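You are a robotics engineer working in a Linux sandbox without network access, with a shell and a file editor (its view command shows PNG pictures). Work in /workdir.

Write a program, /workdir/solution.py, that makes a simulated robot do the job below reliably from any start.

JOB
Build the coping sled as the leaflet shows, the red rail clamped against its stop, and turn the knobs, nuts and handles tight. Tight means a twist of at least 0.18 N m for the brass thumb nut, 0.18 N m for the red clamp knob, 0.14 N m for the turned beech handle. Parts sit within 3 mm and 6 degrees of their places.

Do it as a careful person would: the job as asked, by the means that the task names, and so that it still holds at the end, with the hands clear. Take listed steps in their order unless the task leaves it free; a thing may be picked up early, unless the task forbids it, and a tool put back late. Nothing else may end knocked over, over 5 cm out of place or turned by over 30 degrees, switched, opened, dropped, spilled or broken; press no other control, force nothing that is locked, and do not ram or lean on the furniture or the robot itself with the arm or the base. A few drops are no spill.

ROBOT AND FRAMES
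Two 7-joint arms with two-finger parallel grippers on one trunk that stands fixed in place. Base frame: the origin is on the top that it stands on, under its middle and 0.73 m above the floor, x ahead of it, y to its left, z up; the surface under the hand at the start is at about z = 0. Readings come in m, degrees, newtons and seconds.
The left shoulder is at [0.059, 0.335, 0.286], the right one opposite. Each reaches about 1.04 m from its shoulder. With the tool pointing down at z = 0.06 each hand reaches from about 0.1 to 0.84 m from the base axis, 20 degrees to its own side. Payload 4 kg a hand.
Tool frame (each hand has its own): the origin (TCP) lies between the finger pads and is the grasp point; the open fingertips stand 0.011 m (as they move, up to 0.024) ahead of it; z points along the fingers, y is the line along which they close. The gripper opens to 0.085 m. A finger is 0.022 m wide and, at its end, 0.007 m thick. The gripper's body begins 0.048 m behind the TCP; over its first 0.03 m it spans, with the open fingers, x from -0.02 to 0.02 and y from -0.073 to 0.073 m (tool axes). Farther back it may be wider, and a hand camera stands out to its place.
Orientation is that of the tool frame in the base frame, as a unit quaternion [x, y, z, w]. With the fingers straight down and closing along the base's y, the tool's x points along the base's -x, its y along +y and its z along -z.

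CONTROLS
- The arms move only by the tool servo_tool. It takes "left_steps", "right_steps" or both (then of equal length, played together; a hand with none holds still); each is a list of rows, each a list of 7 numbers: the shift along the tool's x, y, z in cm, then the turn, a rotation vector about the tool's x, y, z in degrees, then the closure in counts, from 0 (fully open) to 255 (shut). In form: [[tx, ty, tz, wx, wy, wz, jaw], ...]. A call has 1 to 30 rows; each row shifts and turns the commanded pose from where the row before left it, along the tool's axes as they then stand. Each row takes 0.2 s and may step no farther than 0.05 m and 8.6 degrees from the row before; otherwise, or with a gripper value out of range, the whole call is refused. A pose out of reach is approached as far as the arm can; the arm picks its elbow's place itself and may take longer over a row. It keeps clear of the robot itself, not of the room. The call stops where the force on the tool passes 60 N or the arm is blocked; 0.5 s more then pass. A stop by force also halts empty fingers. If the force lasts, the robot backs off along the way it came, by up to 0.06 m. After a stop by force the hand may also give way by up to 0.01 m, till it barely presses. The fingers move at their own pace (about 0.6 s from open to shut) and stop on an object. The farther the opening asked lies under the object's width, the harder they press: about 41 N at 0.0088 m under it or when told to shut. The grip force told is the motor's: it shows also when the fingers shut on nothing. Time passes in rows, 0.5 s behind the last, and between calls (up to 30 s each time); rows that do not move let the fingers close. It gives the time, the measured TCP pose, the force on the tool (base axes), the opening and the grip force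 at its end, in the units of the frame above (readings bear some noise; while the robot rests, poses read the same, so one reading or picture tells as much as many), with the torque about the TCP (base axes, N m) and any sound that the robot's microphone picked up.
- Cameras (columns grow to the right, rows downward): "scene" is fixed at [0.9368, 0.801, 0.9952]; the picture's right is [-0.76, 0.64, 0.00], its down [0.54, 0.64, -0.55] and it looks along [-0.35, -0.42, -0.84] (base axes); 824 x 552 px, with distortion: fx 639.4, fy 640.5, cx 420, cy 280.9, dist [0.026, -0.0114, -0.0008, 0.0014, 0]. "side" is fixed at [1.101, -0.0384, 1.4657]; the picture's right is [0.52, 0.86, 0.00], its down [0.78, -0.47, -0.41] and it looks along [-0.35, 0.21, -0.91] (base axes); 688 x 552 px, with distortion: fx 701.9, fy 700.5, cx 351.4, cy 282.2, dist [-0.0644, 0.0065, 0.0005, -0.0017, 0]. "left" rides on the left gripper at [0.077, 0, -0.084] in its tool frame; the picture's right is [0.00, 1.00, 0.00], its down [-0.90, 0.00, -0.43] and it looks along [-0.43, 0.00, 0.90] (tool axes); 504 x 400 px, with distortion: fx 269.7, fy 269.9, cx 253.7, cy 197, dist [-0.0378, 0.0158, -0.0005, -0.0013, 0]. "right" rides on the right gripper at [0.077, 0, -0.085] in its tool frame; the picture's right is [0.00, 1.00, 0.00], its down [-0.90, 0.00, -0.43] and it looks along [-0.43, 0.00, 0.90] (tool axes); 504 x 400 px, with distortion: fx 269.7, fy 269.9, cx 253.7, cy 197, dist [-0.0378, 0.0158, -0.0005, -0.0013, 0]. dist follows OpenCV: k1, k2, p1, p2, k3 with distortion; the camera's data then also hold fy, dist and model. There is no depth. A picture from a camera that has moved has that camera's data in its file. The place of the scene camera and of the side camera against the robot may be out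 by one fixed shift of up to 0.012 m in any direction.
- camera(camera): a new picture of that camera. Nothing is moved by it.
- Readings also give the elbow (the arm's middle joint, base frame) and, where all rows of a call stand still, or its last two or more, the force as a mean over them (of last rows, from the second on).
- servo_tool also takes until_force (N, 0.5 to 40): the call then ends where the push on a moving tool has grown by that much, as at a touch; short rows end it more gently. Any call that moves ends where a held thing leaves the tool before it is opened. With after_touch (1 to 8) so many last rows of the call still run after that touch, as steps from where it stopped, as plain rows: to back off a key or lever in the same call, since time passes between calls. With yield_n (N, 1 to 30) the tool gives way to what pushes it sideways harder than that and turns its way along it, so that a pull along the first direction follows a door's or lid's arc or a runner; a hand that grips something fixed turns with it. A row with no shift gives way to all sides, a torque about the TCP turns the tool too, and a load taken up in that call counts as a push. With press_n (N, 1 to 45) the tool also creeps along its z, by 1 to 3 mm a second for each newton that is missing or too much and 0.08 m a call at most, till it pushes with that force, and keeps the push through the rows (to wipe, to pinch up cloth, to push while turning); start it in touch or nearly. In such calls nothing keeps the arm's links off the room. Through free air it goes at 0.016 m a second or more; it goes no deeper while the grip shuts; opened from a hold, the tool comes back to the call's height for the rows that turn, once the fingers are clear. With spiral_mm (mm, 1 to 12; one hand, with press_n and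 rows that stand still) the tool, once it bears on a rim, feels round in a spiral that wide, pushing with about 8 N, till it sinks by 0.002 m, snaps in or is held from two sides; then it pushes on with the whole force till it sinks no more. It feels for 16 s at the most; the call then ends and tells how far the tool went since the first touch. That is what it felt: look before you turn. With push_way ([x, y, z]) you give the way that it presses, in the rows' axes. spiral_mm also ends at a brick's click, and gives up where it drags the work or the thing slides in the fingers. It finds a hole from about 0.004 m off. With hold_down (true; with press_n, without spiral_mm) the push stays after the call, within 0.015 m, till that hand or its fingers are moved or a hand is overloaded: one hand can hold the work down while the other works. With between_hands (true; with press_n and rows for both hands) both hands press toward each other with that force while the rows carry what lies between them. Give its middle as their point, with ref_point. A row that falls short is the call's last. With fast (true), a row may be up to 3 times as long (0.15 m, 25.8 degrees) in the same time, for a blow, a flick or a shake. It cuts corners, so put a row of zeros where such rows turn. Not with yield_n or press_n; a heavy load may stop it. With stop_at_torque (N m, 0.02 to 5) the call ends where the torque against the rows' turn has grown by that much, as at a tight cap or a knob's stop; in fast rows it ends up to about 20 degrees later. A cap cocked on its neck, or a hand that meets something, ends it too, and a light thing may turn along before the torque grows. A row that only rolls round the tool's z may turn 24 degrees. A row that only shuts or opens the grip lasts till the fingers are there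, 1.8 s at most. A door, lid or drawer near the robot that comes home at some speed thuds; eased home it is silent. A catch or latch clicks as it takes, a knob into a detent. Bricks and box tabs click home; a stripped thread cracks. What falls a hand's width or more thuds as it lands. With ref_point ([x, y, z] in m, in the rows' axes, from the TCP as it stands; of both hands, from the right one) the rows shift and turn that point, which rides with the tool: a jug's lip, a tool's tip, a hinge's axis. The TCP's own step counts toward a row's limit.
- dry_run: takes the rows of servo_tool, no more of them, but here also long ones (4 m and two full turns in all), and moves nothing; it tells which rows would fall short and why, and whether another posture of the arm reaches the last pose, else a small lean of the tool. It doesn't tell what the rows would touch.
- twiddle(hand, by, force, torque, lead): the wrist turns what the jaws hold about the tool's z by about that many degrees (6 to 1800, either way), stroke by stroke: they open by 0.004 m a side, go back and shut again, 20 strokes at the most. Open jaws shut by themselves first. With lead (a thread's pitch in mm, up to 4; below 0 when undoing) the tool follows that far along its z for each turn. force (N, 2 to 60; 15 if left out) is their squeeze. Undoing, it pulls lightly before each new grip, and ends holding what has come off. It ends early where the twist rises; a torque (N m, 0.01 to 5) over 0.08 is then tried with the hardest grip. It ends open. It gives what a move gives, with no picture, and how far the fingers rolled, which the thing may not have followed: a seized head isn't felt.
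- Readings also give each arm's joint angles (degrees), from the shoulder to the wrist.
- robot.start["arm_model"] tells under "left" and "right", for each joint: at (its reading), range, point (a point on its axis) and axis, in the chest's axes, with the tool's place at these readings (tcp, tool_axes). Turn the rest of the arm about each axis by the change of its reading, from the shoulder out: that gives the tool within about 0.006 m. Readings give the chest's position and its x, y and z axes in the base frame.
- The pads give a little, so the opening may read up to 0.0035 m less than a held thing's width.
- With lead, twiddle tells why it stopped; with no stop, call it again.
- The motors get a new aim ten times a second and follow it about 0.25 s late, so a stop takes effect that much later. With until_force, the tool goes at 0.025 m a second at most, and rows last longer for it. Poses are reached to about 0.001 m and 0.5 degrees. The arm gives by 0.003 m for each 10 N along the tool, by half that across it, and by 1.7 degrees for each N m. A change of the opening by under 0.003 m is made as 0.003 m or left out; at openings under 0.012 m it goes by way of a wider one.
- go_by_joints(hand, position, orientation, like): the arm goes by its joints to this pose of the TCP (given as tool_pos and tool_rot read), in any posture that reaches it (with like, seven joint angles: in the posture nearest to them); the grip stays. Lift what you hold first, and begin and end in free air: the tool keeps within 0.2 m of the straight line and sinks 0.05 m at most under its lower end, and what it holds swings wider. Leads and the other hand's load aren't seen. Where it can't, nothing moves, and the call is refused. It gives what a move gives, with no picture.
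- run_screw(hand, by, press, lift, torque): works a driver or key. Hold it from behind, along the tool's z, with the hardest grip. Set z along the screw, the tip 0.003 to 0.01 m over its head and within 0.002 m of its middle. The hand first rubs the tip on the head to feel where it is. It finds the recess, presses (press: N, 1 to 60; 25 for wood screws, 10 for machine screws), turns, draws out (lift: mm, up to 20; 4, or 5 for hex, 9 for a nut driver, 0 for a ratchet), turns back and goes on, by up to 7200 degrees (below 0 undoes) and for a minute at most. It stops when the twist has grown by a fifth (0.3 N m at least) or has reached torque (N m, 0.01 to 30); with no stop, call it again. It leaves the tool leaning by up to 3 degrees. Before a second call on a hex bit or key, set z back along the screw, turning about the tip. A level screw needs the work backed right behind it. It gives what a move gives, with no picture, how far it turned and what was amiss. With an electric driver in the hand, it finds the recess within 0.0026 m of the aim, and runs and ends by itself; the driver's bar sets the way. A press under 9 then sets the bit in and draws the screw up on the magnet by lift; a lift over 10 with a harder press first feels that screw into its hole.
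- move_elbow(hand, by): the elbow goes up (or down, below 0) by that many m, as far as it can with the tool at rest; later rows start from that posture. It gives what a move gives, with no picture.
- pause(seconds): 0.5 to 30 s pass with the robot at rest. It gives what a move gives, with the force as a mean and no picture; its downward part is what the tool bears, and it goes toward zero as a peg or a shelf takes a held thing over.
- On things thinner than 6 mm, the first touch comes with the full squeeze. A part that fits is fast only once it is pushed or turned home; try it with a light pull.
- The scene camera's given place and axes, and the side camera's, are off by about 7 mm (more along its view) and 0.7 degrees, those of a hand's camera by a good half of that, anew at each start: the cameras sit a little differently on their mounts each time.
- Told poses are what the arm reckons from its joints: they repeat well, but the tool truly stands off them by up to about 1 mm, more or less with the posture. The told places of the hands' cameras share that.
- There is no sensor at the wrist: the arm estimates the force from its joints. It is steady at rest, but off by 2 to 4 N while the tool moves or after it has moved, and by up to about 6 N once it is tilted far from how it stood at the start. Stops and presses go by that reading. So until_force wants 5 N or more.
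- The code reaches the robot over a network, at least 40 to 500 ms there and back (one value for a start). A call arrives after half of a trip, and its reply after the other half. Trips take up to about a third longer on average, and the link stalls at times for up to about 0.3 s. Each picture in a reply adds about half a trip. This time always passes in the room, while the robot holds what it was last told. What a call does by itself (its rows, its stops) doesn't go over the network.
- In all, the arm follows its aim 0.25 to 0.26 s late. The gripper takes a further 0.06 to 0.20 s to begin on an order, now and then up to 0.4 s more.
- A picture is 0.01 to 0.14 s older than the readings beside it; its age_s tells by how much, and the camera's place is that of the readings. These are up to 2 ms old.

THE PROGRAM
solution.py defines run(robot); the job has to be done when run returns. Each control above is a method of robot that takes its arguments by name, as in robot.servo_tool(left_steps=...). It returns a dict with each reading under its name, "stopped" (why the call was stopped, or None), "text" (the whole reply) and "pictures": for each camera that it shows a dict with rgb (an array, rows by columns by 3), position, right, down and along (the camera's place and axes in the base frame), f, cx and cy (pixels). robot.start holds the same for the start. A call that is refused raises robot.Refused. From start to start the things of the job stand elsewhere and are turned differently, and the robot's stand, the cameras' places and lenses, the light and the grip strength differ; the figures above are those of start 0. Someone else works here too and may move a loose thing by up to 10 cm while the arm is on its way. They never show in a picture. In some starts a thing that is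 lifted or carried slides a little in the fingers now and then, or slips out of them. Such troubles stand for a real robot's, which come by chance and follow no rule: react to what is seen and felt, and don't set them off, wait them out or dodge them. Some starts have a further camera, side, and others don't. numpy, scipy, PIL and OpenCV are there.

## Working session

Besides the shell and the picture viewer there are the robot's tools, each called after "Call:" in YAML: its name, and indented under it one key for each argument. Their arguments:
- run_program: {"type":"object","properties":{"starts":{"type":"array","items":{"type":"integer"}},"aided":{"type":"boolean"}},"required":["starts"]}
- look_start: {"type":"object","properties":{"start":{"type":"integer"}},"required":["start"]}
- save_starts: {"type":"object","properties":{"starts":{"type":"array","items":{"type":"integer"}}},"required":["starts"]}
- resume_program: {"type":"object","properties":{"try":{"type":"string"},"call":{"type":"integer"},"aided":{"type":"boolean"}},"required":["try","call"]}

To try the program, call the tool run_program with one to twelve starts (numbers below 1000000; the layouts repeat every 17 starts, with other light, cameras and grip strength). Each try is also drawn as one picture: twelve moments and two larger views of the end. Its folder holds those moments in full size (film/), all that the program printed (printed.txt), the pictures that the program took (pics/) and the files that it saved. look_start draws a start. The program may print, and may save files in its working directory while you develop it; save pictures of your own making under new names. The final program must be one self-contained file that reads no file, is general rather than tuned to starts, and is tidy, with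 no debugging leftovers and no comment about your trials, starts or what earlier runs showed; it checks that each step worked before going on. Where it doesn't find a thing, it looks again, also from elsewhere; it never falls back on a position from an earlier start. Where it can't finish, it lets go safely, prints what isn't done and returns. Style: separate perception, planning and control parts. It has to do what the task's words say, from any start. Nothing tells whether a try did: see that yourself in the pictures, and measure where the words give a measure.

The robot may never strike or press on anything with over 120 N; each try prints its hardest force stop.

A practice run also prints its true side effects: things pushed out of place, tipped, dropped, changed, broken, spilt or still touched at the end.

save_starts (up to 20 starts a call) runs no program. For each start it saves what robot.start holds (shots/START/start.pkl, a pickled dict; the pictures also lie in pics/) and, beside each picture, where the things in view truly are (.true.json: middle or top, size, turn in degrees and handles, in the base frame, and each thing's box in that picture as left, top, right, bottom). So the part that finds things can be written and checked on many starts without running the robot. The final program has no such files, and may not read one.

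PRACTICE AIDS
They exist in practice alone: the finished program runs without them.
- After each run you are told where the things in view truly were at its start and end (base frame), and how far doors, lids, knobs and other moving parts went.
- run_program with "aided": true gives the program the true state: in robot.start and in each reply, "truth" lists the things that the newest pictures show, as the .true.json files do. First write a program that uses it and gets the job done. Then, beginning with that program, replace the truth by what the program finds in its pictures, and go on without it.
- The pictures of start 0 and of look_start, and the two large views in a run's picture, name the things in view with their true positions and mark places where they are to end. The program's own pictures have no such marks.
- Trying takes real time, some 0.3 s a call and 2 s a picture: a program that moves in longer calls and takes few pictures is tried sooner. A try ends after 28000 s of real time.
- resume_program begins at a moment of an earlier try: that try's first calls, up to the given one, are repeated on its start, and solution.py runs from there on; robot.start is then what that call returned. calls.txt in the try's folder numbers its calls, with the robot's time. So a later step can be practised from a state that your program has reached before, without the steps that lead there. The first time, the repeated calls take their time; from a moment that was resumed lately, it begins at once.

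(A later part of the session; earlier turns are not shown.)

View /tmp/m0.png

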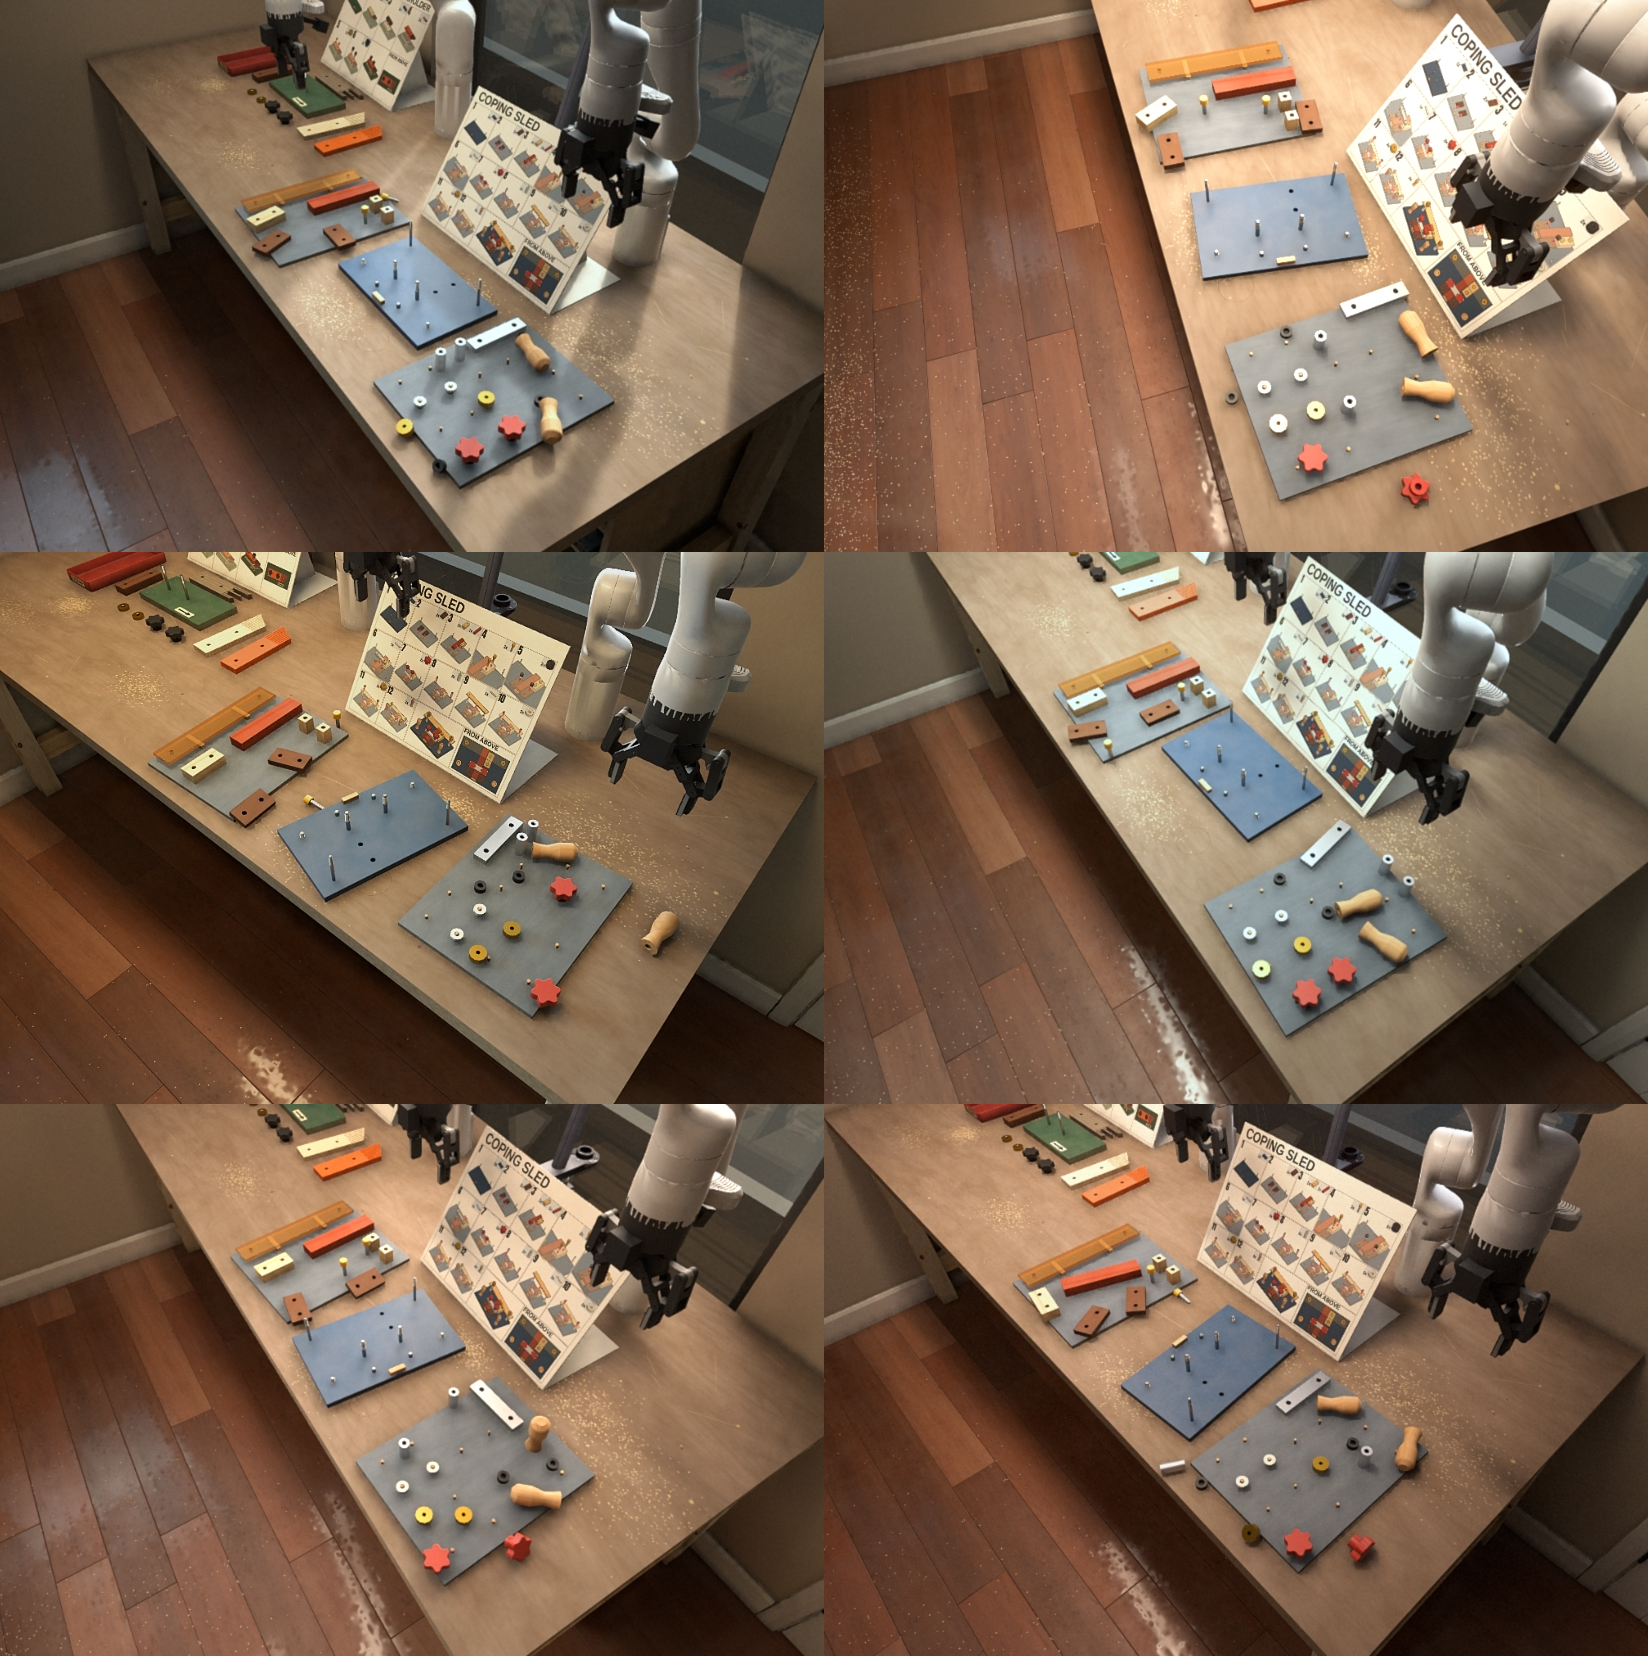

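View /tmp/m1.png

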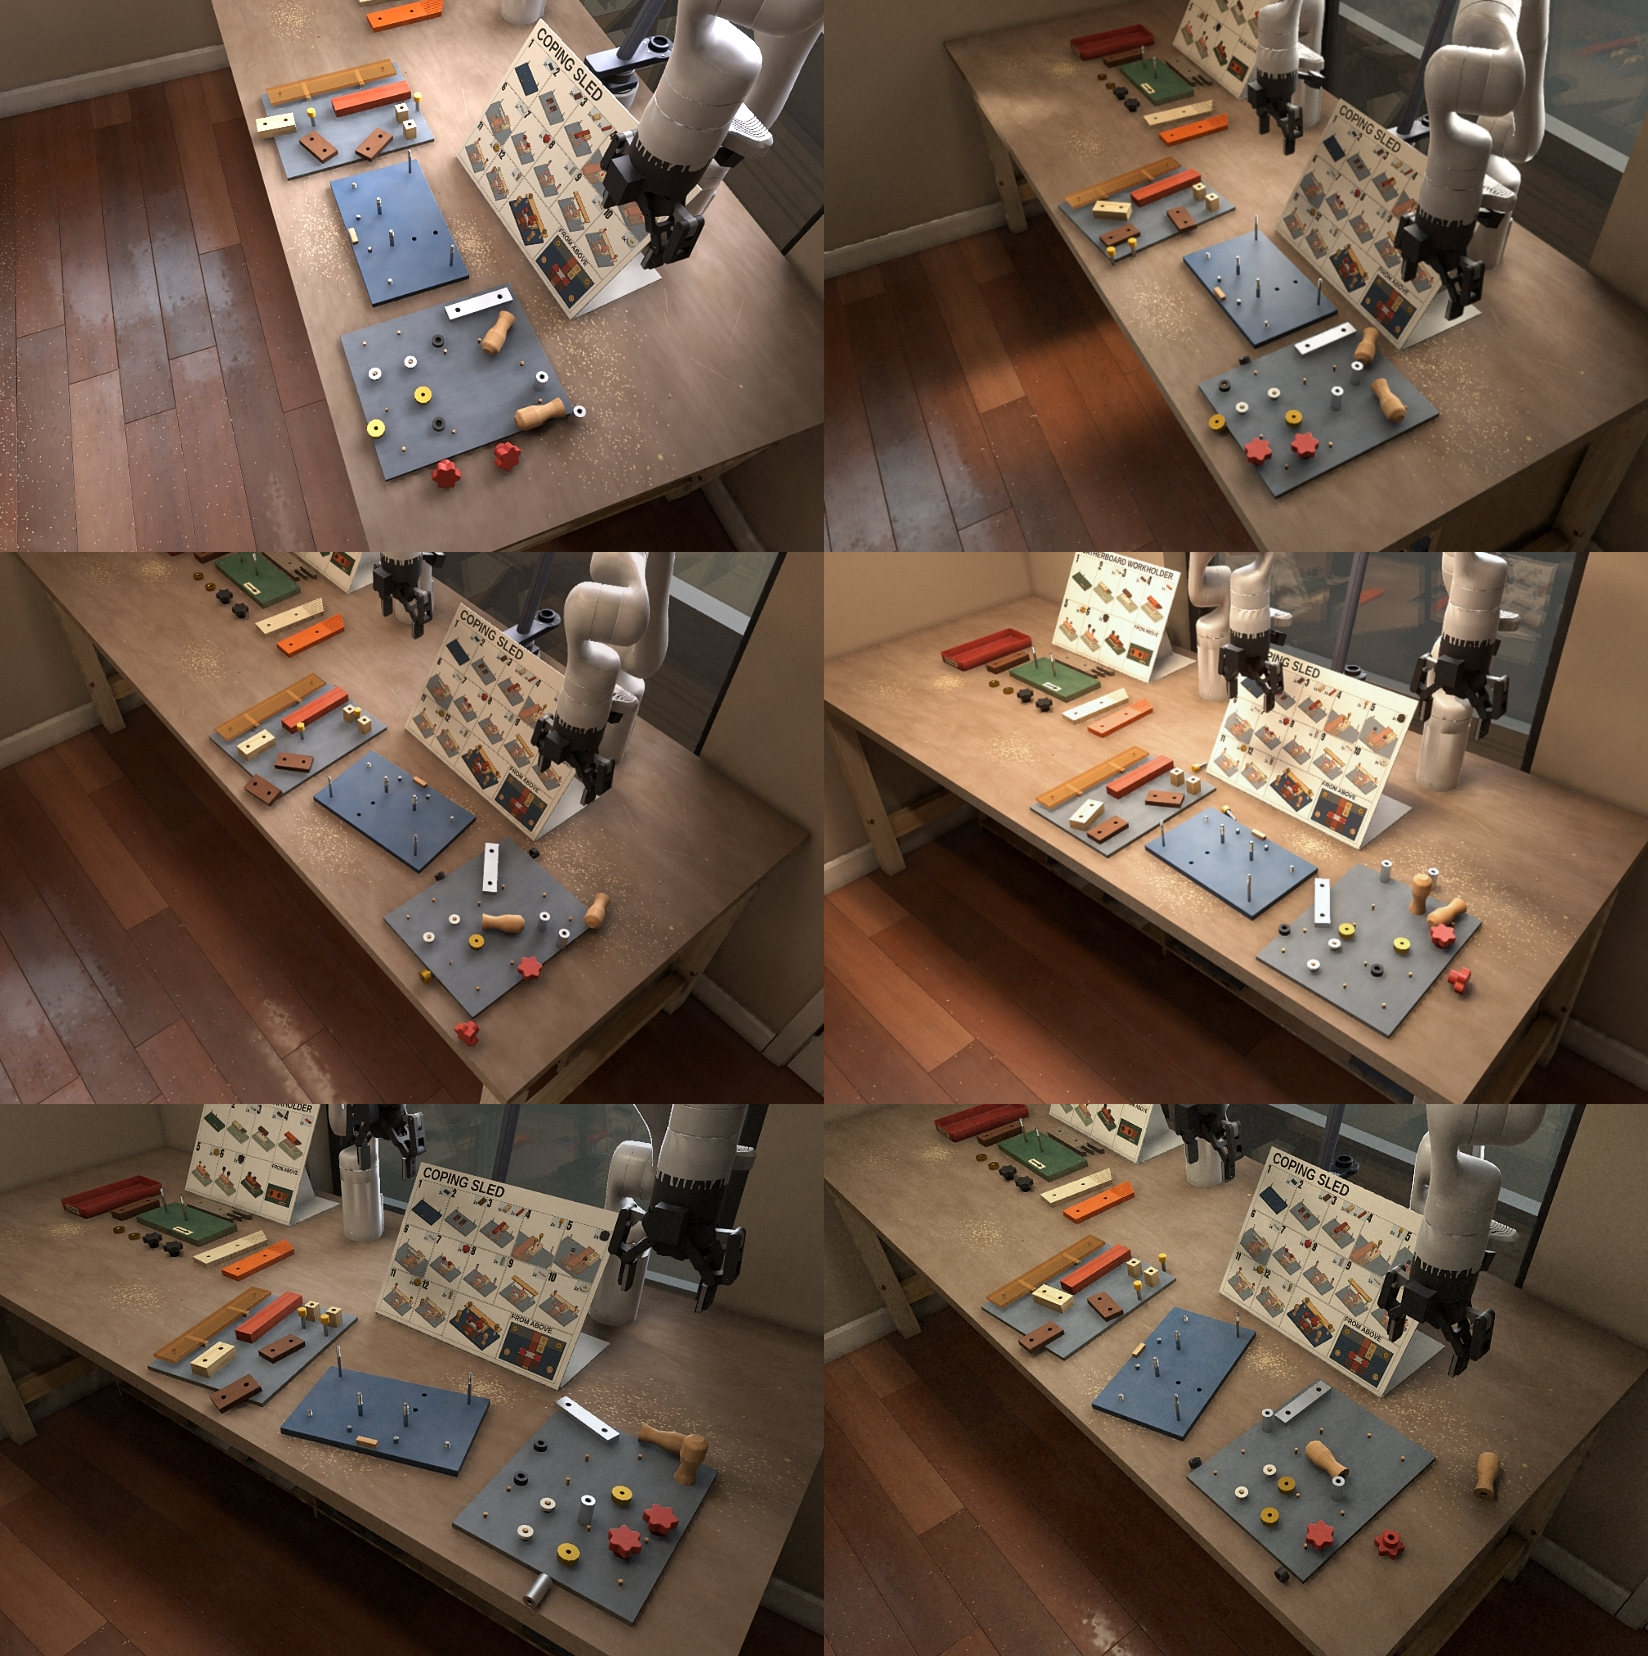

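View /tmp/m2.png

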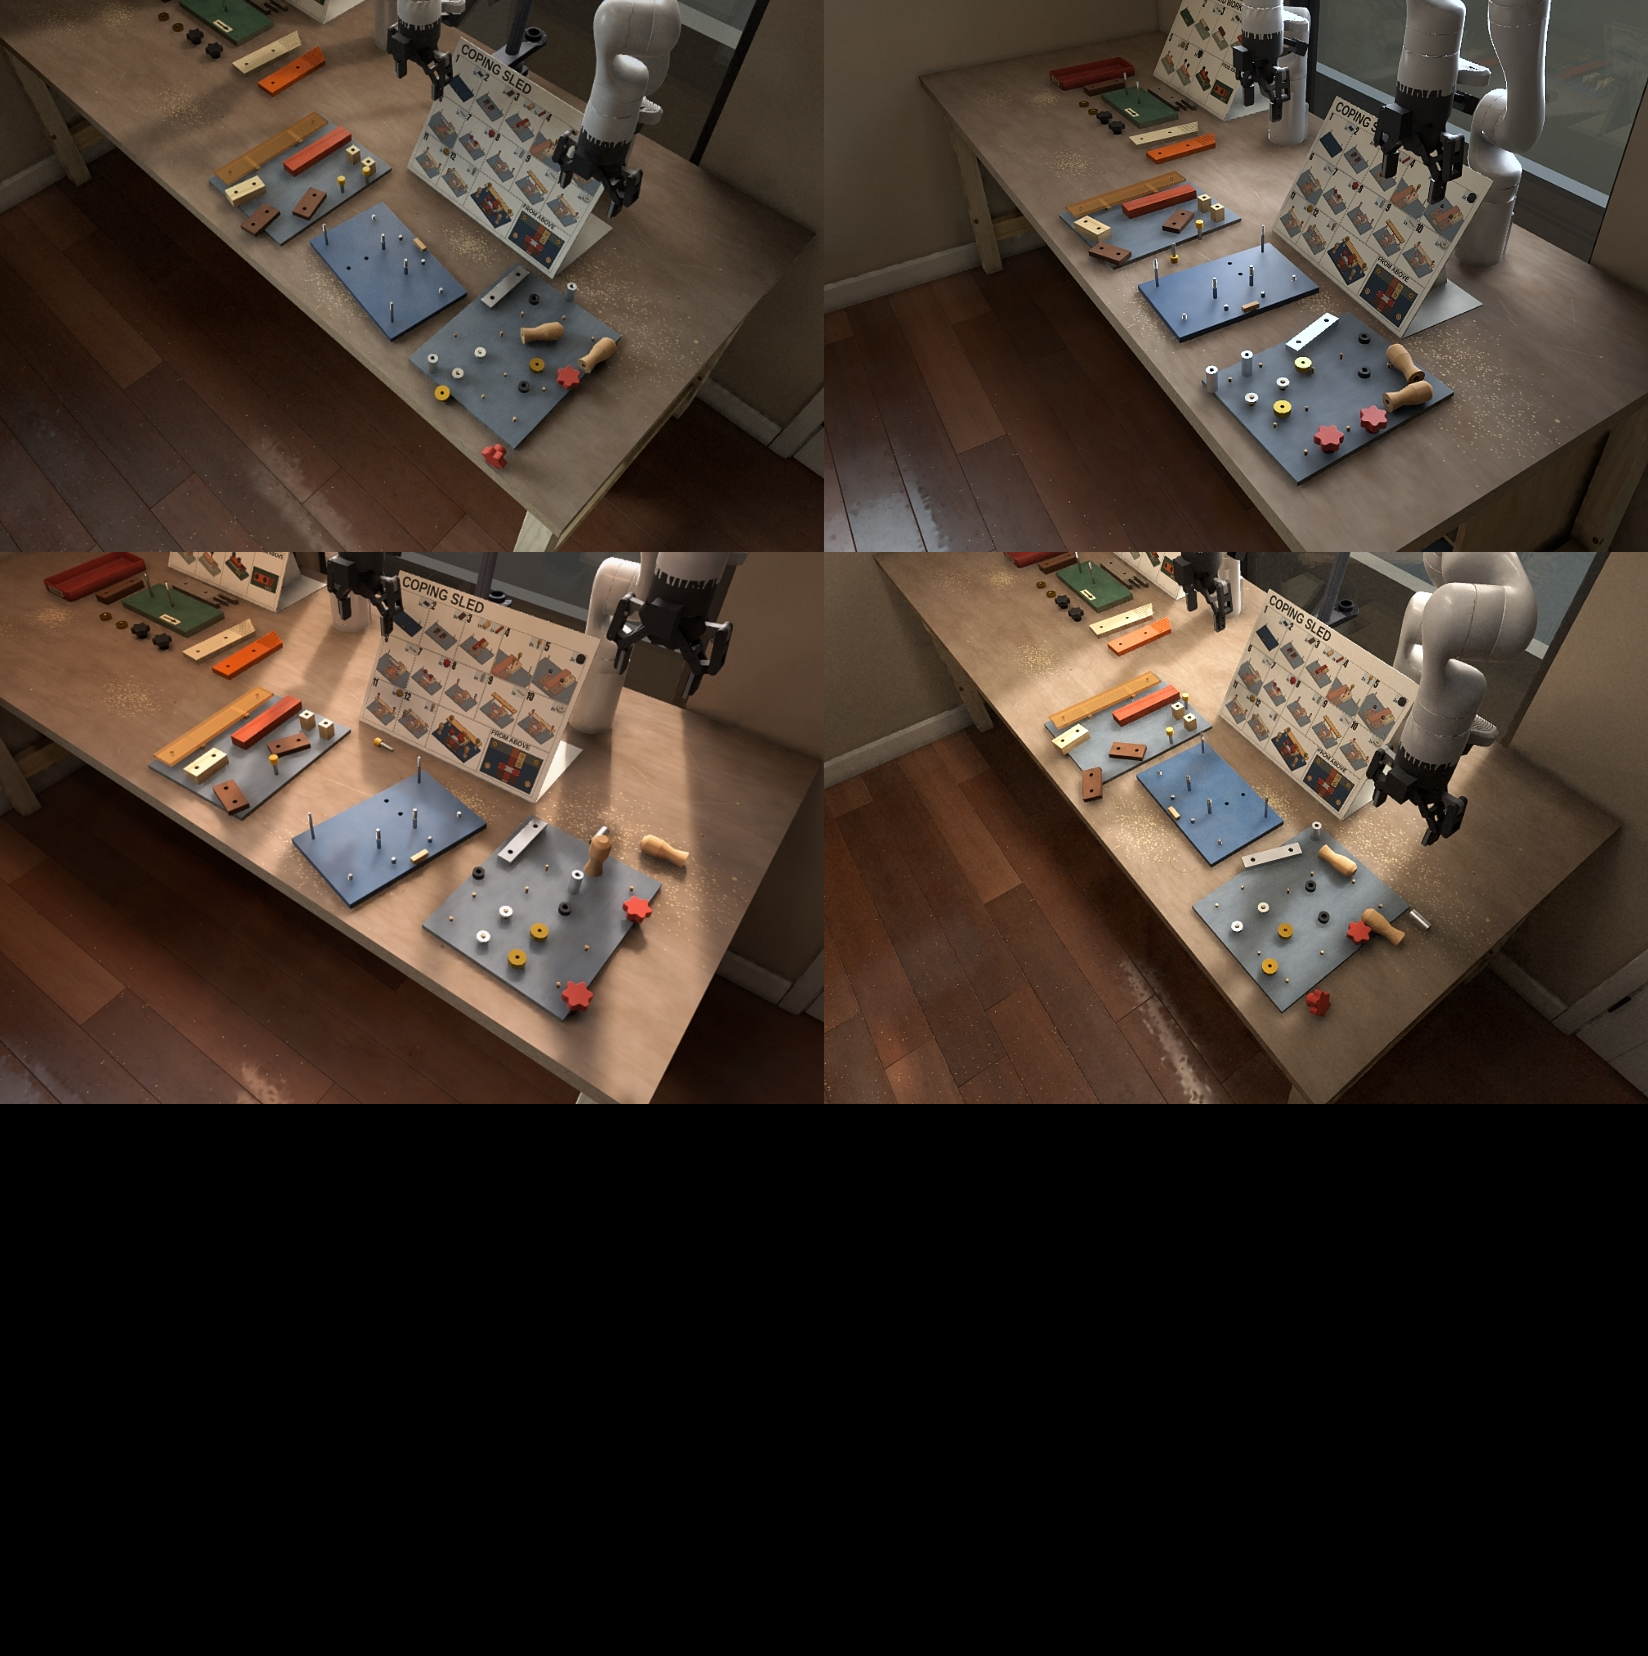

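```bash
cd /workdir; cat > solution.py <<'E'
import numpy as np, os, time, sys
from scipy.spatial.transform import Rotation as Rot

class Arm:
    def __init__(s, robot, hand):
        s.r=robot; s.h=hand; s.upd(robot.start); s.jaw=0
    def upd(s, rep):
        s.p=np.array(rep[s.h+'_tool_pos']); s.R=Rot.from_quat(rep[s.h+'_tool_rot']).as_matrix(); s.rep=rep
    def go(s,p,R,step=0.04,**kw):
        p=np.array(p,float)
        rv=Rot.from_matrix(s.R.T@R).as_rotvec()
        n=int(max(1,np.ceil(np.linalg.norm(p-s.p)/step),np.ceil(np.degrees(np.linalg.norm(rv))/8.0)))
        rows=[];Rc=s.R
        for i in range(n):
            d=Rc.T@((p-s.p)/n)
            rows.append(list(d*100)+list(np.degrees(rv/n))+[s.jaw])
            Rc=Rc@Rot.from_rotvec(rv/n).as_matrix()
        for i in range(0,n,30):
            rep=s.r.servo_tool(**{s.h+'_steps':[[float(v) for v in r] for r in rows[i:i+30]]},**kw)
        s.upd(rep); return rep
DOWN=np.diag([-1.,1,-1])
def Rz(a): return Rot.from_euler('z',a,degrees=True).as_matrix()
def Ry(a): return Rot.from_euler('y',a,degrees=True).as_matrix()
def run(robot):
    print(os.getcwd(), os.listdir('.'), sys.version, os.cpu_count(), __file__ if '__file__' in globals() else None)
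    print([m for m in dir(robot) if not m.startswith('_')])
    print(robot.start.get('truth'))
    L=Arm(robot,'left'); R=Arm(robot,'right')
    rep=R.go([0.45,-0.25,0.3],DOWN); print(rep['text'], list(rep['pictures']), list(rep))
    L.go([0.55,0.4,0.3],Rz(-90)@DOWN); print(L.rep['text'])
    L.go([0.55,0.3,0.3],Rz(-179)@DOWN); print(L.rep['text'])
    Rl=Ry(30)@Rz(-179)@DOWN
    cam=np.array([0.077,0,-0.084])
    for c in [(0.62,0.22,0.33),(0.47,0.33,0.33),(0.47,0.21,0.33),(0.47,0.10,0.33),(0.50,0.10,0.22),(0.50,0.21,0.22),(0.50,0.33,0.22)]:
        L.go(np.array(c)-Rl@cam,Rl); print(L.rep['text'])
        robot.camera(camera='left')
    robot.camera(camera='scene')
E
```

```text
(no output)
```

Call:
run_program:
  starts: [0]
  aided: true

```text
start 0: the program ran to its end; ended at 23 s after 18 calls; force stops 0; side effects: none; picture: runs/002_start0/film.png
truly, at the start (base frame, m): sled base middle [0.565, 0.226, 0.037], turned 176.0 degrees; amber visor middle [0.563, -0.251, 0.023], turned -174.0 degrees; red trial rail middle [0.491, -0.182, 0.02], turned 96.0 degrees; pine backer block middle [0.64, -0.154, 0.02], turned -88.0 degrees; clamp bar middle [0.514, 0.393, 0.015], turned 16.0 degrees; walnut fence block middle [0.656, -0.012, 0.014], turned 167.0 degrees; yellow locking peg middle [0.451, -0.077, 0.032], turned -86.0 degrees; black collar middle [0.687, 0.384, 0.014], turned 89.0 degrees; visor pillar middle [0.424, 0.548, 0.029], turned -170.0 degrees; nylon washer middle [0.688, 0.444, 0.02], turned 89.0 degrees; walnut fence block middle [0.541, -0.088, 0.015], turned 96.0 degrees; yellow locking peg middle [0.55, -0.041, 0.031], turned 175.0 degrees; black collar middle [0.426, 0.392, 0.014], turned 80.0 degrees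; visor pillar middle [0.707, 0.629, 0.008], turned 1.0 degrees; nylon washer middle [0.628, 0.445, 0.02], turned 89.0 degrees; brass thumb nut middle [0.627, 0.482, 0.017], turned -5.0 degrees
truly, at the end (base frame, m): sled base middle [0.565, 0.226, 0.037], turned 176.0 degrees; amber visor middle [0.563, -0.251, 0.023], turned -174.0 degrees; red trial rail middle [0.491, -0.182, 0.02], turned 96.0 degrees; pine backer block middle [0.64, -0.154, 0.02], turned -88.0 degrees; clamp bar middle [0.514, 0.393, 0.015], turned 16.0 degrees; walnut fence block middle [0.656, -0.012, 0.014], turned 167.0 degrees; yellow locking peg middle [0.451, -0.077, 0.032], turned -86.0 degrees; black collar middle [0.687, 0.384, 0.014], turned 89.0 degrees; visor pillar middle [0.424, 0.548, 0.029], turned -170.0 degrees; nylon washer middle [0.688, 0.444, 0.02], turned 89.0 degrees; walnut fence block middle [0.541, -0.088, 0.015], turned 96.0 degrees; yellow locking peg middle [0.55, -0.041, 0.031], turned 175.0 degrees; black collar middle [0.426, 0.392, 0.014], turned 80.0 degrees; visor pillar middle [0.707, 0.629, 0.008], turned 1.0 degrees; nylon washer middle [0.628, 0.445, 0.02], turned 89.0 degrees; brass thumb nut middle [0.627, 0.482, 0.017], turned -5.0 degrees
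 -0.306, 0.6959]
left joints allow a turn about the tool's z of: [260.0, -160.0]
chest position: [-0.0001, -0.0001, 0.2858]
chest axes: [[1.0, 0.0, 0.0], [0.0, 1.0, 0.0], [0.0, 0.0, 1.0]]
clock: 18.5
left_tool_pos: [0.3917, 0.0983, 0.1848]
left_tool_rot: [0.965, 0.01, -0.261, 0.004]
left_contact_force: [1.9, 0.2, 0.2]
left_torque: [-0.07, 0.13, 0.01]
left_width: 0.0851
left_grasp_force: 0.1
left_joint angles: [15.9, 40.7, -15.9, 80.4, -5.1, 86.1, -30.1]
left_elbow: [0.3239, 0.26, 0.6059]
right_tool_pos: [0.4497, -0.2496, 0.2998]
right_tool_rot: [0.0, 1.0, 0.0, 0.0]
right_contact_force: [0.1, 0.3, 0.0]
right_torque: [0.0, 0.27, -0.08]
right_width: 0.0851
right_grasp_force: 0.1
right_joint angles: [17.6, 13.0, 7.7, 93.0, -1.8, 74.1, 170.4]
right_elbow: [0.153, -0.306, 0.6959]
left joints allow a turn about the tool's z of: [260.0, -190.0]
chest position: [-0.0001, -0.0001, 0.2858]
chest axes: [[1.0, 0.0, 0.0], [0.0, 1.0, 0.0], [0.0, 0.0, 1.0]]
clock: 20.6
left_tool_pos: [0.3919, 0.2086, 0.1871]
left_tool_rot: [0.967, 0.007, -0.256, -0.007]
left_contact_force: [2.1, 0.5, 1.9]
left_torque: [0.16, -0.07, -0.12]
left_width: 0.0851
left_grasp_force: 0.0
left_joint angles: [4.9, 35.9, -15.1, 88.7, -0.2, 84.7, -20.2]
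left_elbow: [0.3051, 0.315, 0.627]
right_tool_pos: [0.4498, -0.2494, 0.2996]
right_tool_rot: [0.0, 1.0, 0.0, 0.0]
right_contact_force: [-0.1, 0.5, -0.1]
right_torque: [-0.02, 0.22, -0.08]
right_width: 0.0851
right_grasp_force: 0.0
right_joint angles: [17.6, 13.1, 7.7, 93.0, -1.8, 74.1, 170.4]
right_elbow: [0.153, -0.306, 0.6959]
left joints allow a turn about the tool's z of: [260.0, -210.0]
chest position: [-0.0001, -0.0001, 0.2858]
chest axes: [[1.0, 0.0, 0.0], [0.0, 1.0, 0.0], [0.0, 0.0, 1.0]]
clock: 22.3
left_tool_pos: [0.3914, 0.3282, 0.1851]
left_tool_rot: [0.966, 0.009, -0.259, 0.0]
left_contact_force: [2.7, 2.0, 2.3]
left_torque: [-0.12, -0.05, 0.03]
left_width: 0.0851
left_grasp_force: 0.0
left_joint angles: [-7.7, 34.2, -11.8, 92.1, 4.4, 84.4, -6.5]
left_elbow: [0.2919, 0.3669, 0.6352]
right_tool_pos: [0.4497, -0.2494, 0.2997]
right_tool_rot: [0.0, 1.0, 0.0, 0.0]
right_contact_force: [0.0, 0.6, 0.0]
right_torque: [-0.04, 0.24, -0.07]
right_width: 0.0851
right_grasp_force: 0.0
right_joint angles: [17.6, 13.0, 7.7, 93.0, -1.8, 74.0, 170.4]
right_elbow: [0.153, -0.306, 0.6959]
left joints allow a turn about the tool's z of: [240.0, -240.0]
chest position: [-0.0001, -0.0001, 0.2858]
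chest axes: [[1.0, 0.0, 0.0], [0.0, 1.0, 0.0], [0.0, 0.0, 1.0]]
```

```bash
cd /workdir; ls runs/002_start0 runs/002_start0/*/; head -c 3500 runs/002_start0/printed.txt | cut -c1-900; cat runs/002_start0/calls.txt | cut -c1-200; grep -n "^dict\|\['" runs/002_start0/printed.txt | cut -c1-1200 | tail -2
```

```text
runs/002_start0:
calls.txt
film
film.png
pics
printed.txt
solution.py

runs/002_start0/film/:
00_0s.png
01_0s.png
02_6s.png
03_6s.png
04_13s.png
05_13s.png
06_18s.png
07_18s.png
08_23s.png
09_23s.png
10_23s.png
11_23s.png

runs/002_start0/pics/:
000_left.json
000_left.png
000_right.json
000_right.png
000_scene.json
000_scene.png
000_side.json
000_side.png
006_left.json
006_left.png
009_left.json
009_left.png
011_left.json
011_left.png
013_left.json
013_left.png
016_left.json
016_left.png
018_left.json
018_left.png
020_left.json
020_left.png
021_scene.json
021_scene.png
/workdir/runs/002_start0 ['.link', 'solution.py', 'printed.txt', 'pics'] 3.13.15 (main, Aug  5 2026, 12:25:43) [GCC 15.3.0] 2 solution.py
['Refused', 'start']
[{'name': 'sled base', 'centre': [0.565, 0.226, 0.037], 'size': [0.29, 0.18, 0.074], 'yaw': 176.0, 'tilt': 0, 'foot_top_z': [0.0, 0.074]}, {'name': 'amber visor', 'centre': [0.563, -0.251, 0.023], 'size': [0.28, 0.048, 0.008], 'yaw': -174.0, 'tilt': 0, 'foot_top_z': [0.019, 0.027]}, {'name': 'red trial rail', 'centre': [0.491, -0.182, 0.02], 'size': [0.036, 0.166, 0.022], 'yaw': 96.0, 'tilt': 0, 'foot_top_z': [0.009, 0.031]}, {'name': 'pine backer block', 'centre': [0.64, -0.154, 0.02], 'size': [0.036, 0.076, 0.022], 'yaw': -88.0, 'tilt': 0, 'foot_top_z': [0.009, 0.031]}, {'name': 'clamp bar', 'centre': [0.514, 0.393, 0.015], 'size': [0.115, 0.026, 0.012], 'yaw': 16.0, 'tilt': 0, 'foot_top_z': [0.009, 0.021]}, {'name': 'walnut fence block',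 'centre': [0.656, -0.012, 0.014], 'size': [0.04, 0.076, 0.012], 'yaw': 167.0, 'tilt': 10, 'foot_top_z': [0.0, 0.027]}, {'name': 'yellow locking peg',
clock: 3.0
left_tool_pos: [0.365, 0.5296, 0.3481]
left_tool_rot: [0.001, 1.0, 0.001, 0.0]
left_contact_force: [0.3, -0.1, -0.2]
left_torque: [0.05, 0.08, 0.04]
left_width: 0.0851
left_grasp_force: 0.0
left_joint angles: [-8.2, 7.3, 29.3, 91.8, -3.5, 81.8, -142.2]
left_elbow: [0.1149, 0.3441, 0.7031]
right_tool_pos: [0.4497, -0.2497, 0.2998]
right_tool_rot: [0.0, 1.0, 0.0, 0.0]
right_contact_force: [-0.3, 0.4, -0.3]
right_torque: [-0.03, 0.22, -0.09]
right_width: 0.0851
right_grasp_force: 0.1
right_joint angles: [17.6, 13.0, 7.8, 93.0, -1.8, 74.1, 170.5]
right_elbow: [0.153, -0.306, 0.6959]
right joints allow a turn about the tool's z of: [360.0, -10.0]
chest position: [-0.0001, -0.0001, 0.2858]
chest axes: [[1.0, 0.0, 0.0], [0.0, 1.0, 0.0], [0.0, 0.0, 1.0]] [] ['stopped', 'text', 'clock', 'left_tool_pos', 'left_tool_rot', 'left_contact_force', 'left_torque', 'left_width', 'left_grasp_force', 'left_joint angles', 'left_elbow', 'right_tool_pos', 'right_tool_rot', 'right_contact_force', 'right_torque', 'righ
1 3.0 s servo_tool
2 6.3 s servo_tool
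3 9.3 s servo_tool
4 10.7 s servo_tool
5 10.8 s camera
6 13.3 s servo_tool
7 13.4 s camera
8 15.6 s servo_tool
9 15.8 s camera
10 17.1 s servo_tool
11 17.2 s camera
12 18.5 s servo_tool
13 18.6 s camera
14 20.6 s servo_tool
15 20.8 s camera
16 22.3 s servo_tool
17 22.4 s camera
18 22.6 s camera
2:['Refused', 'start']
23:chest axes: [[1.0, 0.0, 0.0], [0.0, 1.0, 0.0], [0.0, 0.0, 1.0]] [] ['stopped', 'text', 'clock', 'left_tool_pos', 'left_tool_rot', 'left_contact_force', 'left_torque', 'left_width', 'left_grasp_force', 'left_joint angles', 'left_elbow', 'right_tool_pos', 'right_tool_rot', 'right_contact_force', 'right_torque', 'right_width', 'right_grasp_force', 'right_joint angles', 'right_elbow', "right joints allow a turn about the tool's z of", 'chest position', 'chest axes', 'truth', 'pictures']
```

View /workdir/runs/002_start0/film.png

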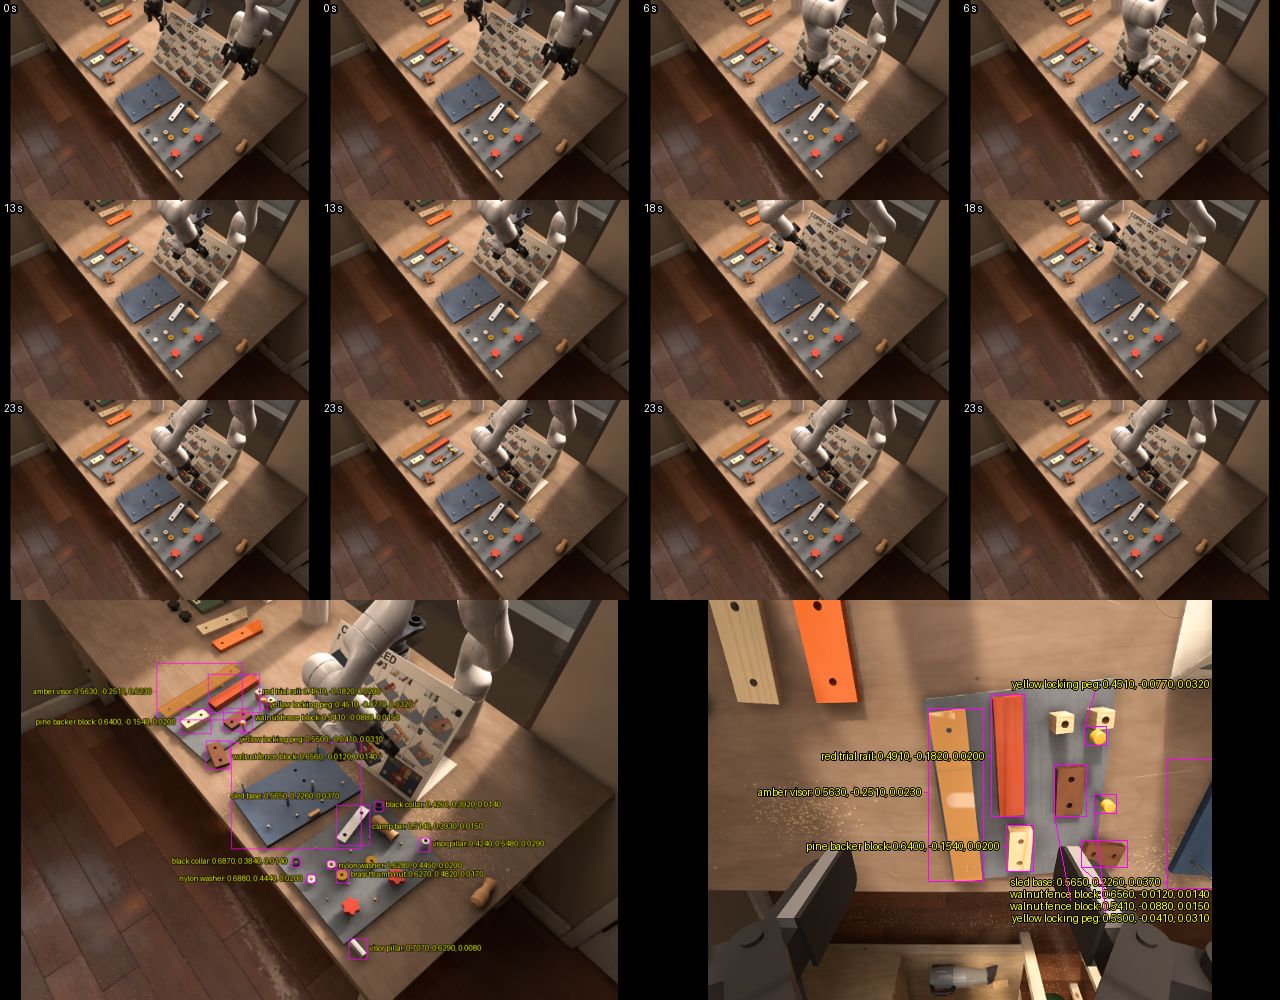

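```bash
cd /workdir; python3 -c "
import cv2, numpy as np
f=['006','009','011','013','016','018','020']
ims=[cv2.resize(cv2.rotate(cv2.imread(f'runs/002_start0/pics/{i}_left.png'),cv2.ROTATE_180),None,fx=1.5,fy=1.5,interpolation=cv2.INTER_CUBIC) for i in f]
cv2.imwrite('/tmp/a.png',np.vstack([np.hstack(ims[0:2]),np.hstack(ims[4:6])]))
"
```

```text
(no output)
```

View /tmp/a.png

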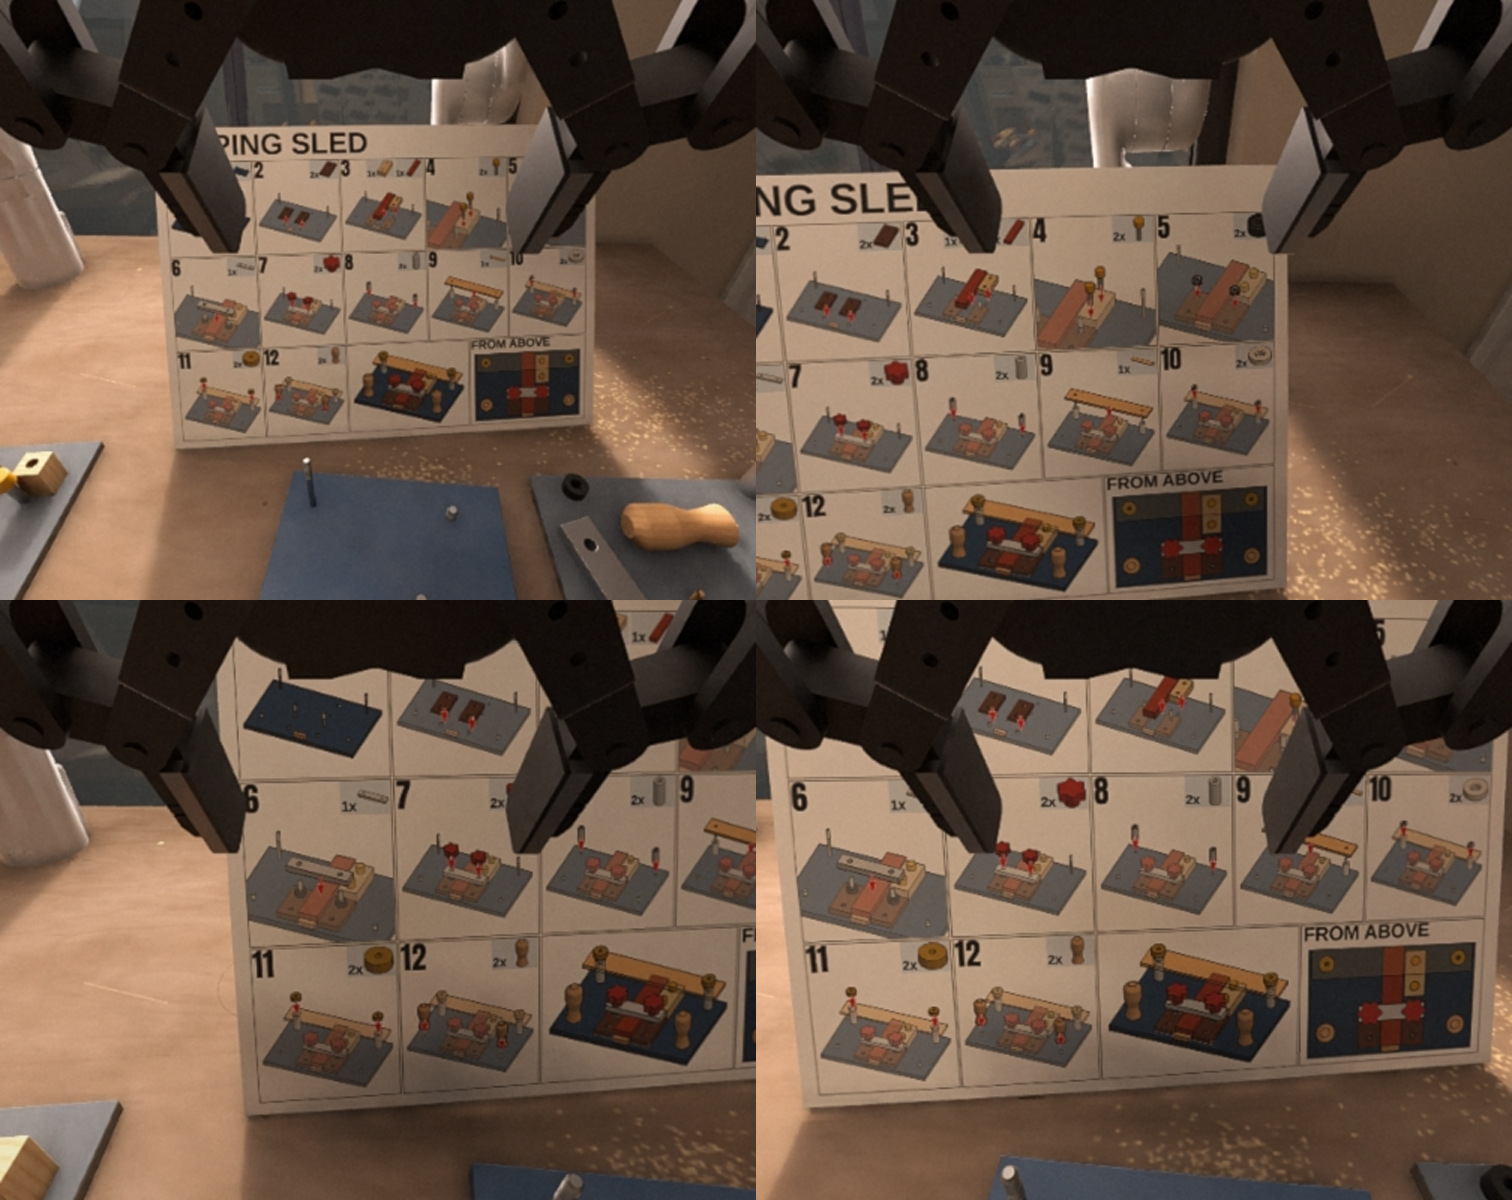

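```bash
mkdir -p /workdir/dev; cd /workdir; cat > dev/basic.py <<'E'
import numpy as np, os, time, sys, pickle, json
from scipy.spatial.transform import Rotation as Rot
DOWN=np.diag([-1.,1,-1])
CAM=np.array([0.077,0,-0.084])
def Rz(a): return Rot.from_euler('z',a,degrees=True).as_matrix()
def Ry(a): return Rot.from_euler('y',a,degrees=True).as_matrix()
def Rx(a): return Rot.from_euler('x',a,degrees=True).as_matrix()
class Arm:
    def __init__(s, robot, hand):
        s.r=robot; s.h=hand; s.upd(robot.start); s.jaw=0; s.cp=s.p.copy(); s.cR=s.R.copy()
    def upd(s, rep):
        s.p=np.array(rep[s.h+'_tool_pos']); s.R=Rot.from_quat(rep[s.h+'_tool_rot']).as_matrix(); s.rep=rep
    def go(s,p,R,step=0.04,hold=0,frm='meas',**kw):
        p=np.array(p,float)
        p0,R0=(s.p,s.R) if frm=='meas' else (s.cp,s.cR)
        rv=Rot.from_matrix(R0.T@R).as_rotvec()
        n=int(max(1,np.ceil(np.linalg.norm(p-p0)/step),np.ceil(np.degrees(np.linalg.norm(rv))/8.0)))
        rows=[];Rc=R0
        for i in range(n):
            d=Rc.T@((p-p0)/n)
            rows.append(list(d*100)+list(np.degrees(rv/n))+[s.jaw])
            Rc=Rc@Rot.from_rotvec(rv/n).as_matrix()
        rows+=[[0]*6+[s.jaw]]*hold
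        for i in range(0,len(rows),30):
            rep=s.r.servo_tool(**{s.h+'_steps':[[float(v) for v in r] for r in rows[i:i+30]]},**kw)
        s.cp=p; s.cR=R
        s.upd(rep); return rep
    def rows(s,rows,**kw):
        rep=s.r.servo_tool(**{s.h+'_steps':[[float(v) for v in r] for r in rows]},**kw); s.upd(rep); return rep
    def err(s):
        return np.round((s.p-s.cp)*1000,1), np.round(np.degrees(Rot.from_matrix(s.R@s.cR.T).as_rotvec()),2)
    def pic(s):
        rep=s.r.camera(camera=s.h); return rep
E
cat > solution.py <<'E'
import sys; sys.path.insert(0,'/workdir/dev')
from basic import *
def run(robot):
    t0=time.time()
    L=Arm(robot,'left'); R=Arm(robot,'right')
    R.go([0.45,-0.2,0.25],DOWN); print('R',R.err())
    L.go([0.5,0.45,0.25],DOWN); print('go',L.err())
    for i in range(3):
        L.rows([[0]*7]); print('zero',L.err())
    L.go([0.6,0.3,0.2],Rz(-40)@DOWN); print('go',L.err())
    for i in range(3):
        L.rows([[0]*7]); print('zero',L.err())
    for i in range(3):
        L.go([0.6,0.3,0.2],Rz(-40)@DOWN); print('corr',L.err())
    for i in range(5):
        L.rows([[0.03,0,0,0,0,0,0]]); print('0.3mm',L.err())
    L.go([0.5,0.5,0.2],Rz(0)@DOWN,hold=3); print('hold3',L.err())
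    L.rows([[0]*7]); print('zero',L.err())
    L.go([0.6,0.3,0.2],Rz(-40)@DOWN,step=0.01); print('slow',L.err())
    L.rows([[0]*7]); print('zero',L.err())
    print('t',time.time()-t0)
    def shot(A,c,Rl):
        A.go(np.array(c)-Rl@CAM,Rl,hold=1); rep=A.pic(); print(c,A.err(),[t['name'] for t in rep.get('truth',[])], list(rep)[:4])
        for t in rep.get('truth',[]):
            if 'knob' in t['name'] or 'handle' in t['name'] or 'nut' in t['name']: print('   ',t)
    for c in [(0.42,0.45,0.19),(0.42,0.62,0.19),(0.56,0.58,0.17),(0.58,0.43,0.17),(0.5,0.22,0.2)]:
        shot(L,c,DOWN)
    for c in [(0.42,-0.09,0.17),(0.55,-0.08,0.17),(0.5,-0.22,0.2)]:
        shot(R,c,DOWN)
    shot(L,(0.56,0.22,0.3),Rz(-90)@DOWN)
    shot(L,(0.56,0.32,0.2),Rz(-90)@DOWN)
    Rl=Ry(60)@Rz(-179)@DOWN
    shot(L,(0.62,0.32,0.25),Rz(-179)@DOWN)
    shot(L,(0.62,0.32,0.25),Rl)
    shot(L,(0.47,0.34,0.14),Rl)
    shot(L,(0.47,0.24,0.14),Rl)
    shot(L,(0.55,0.24,0.3),Rl)
    print('t',time.time()-t0)
E
```

```text
(no output)
```

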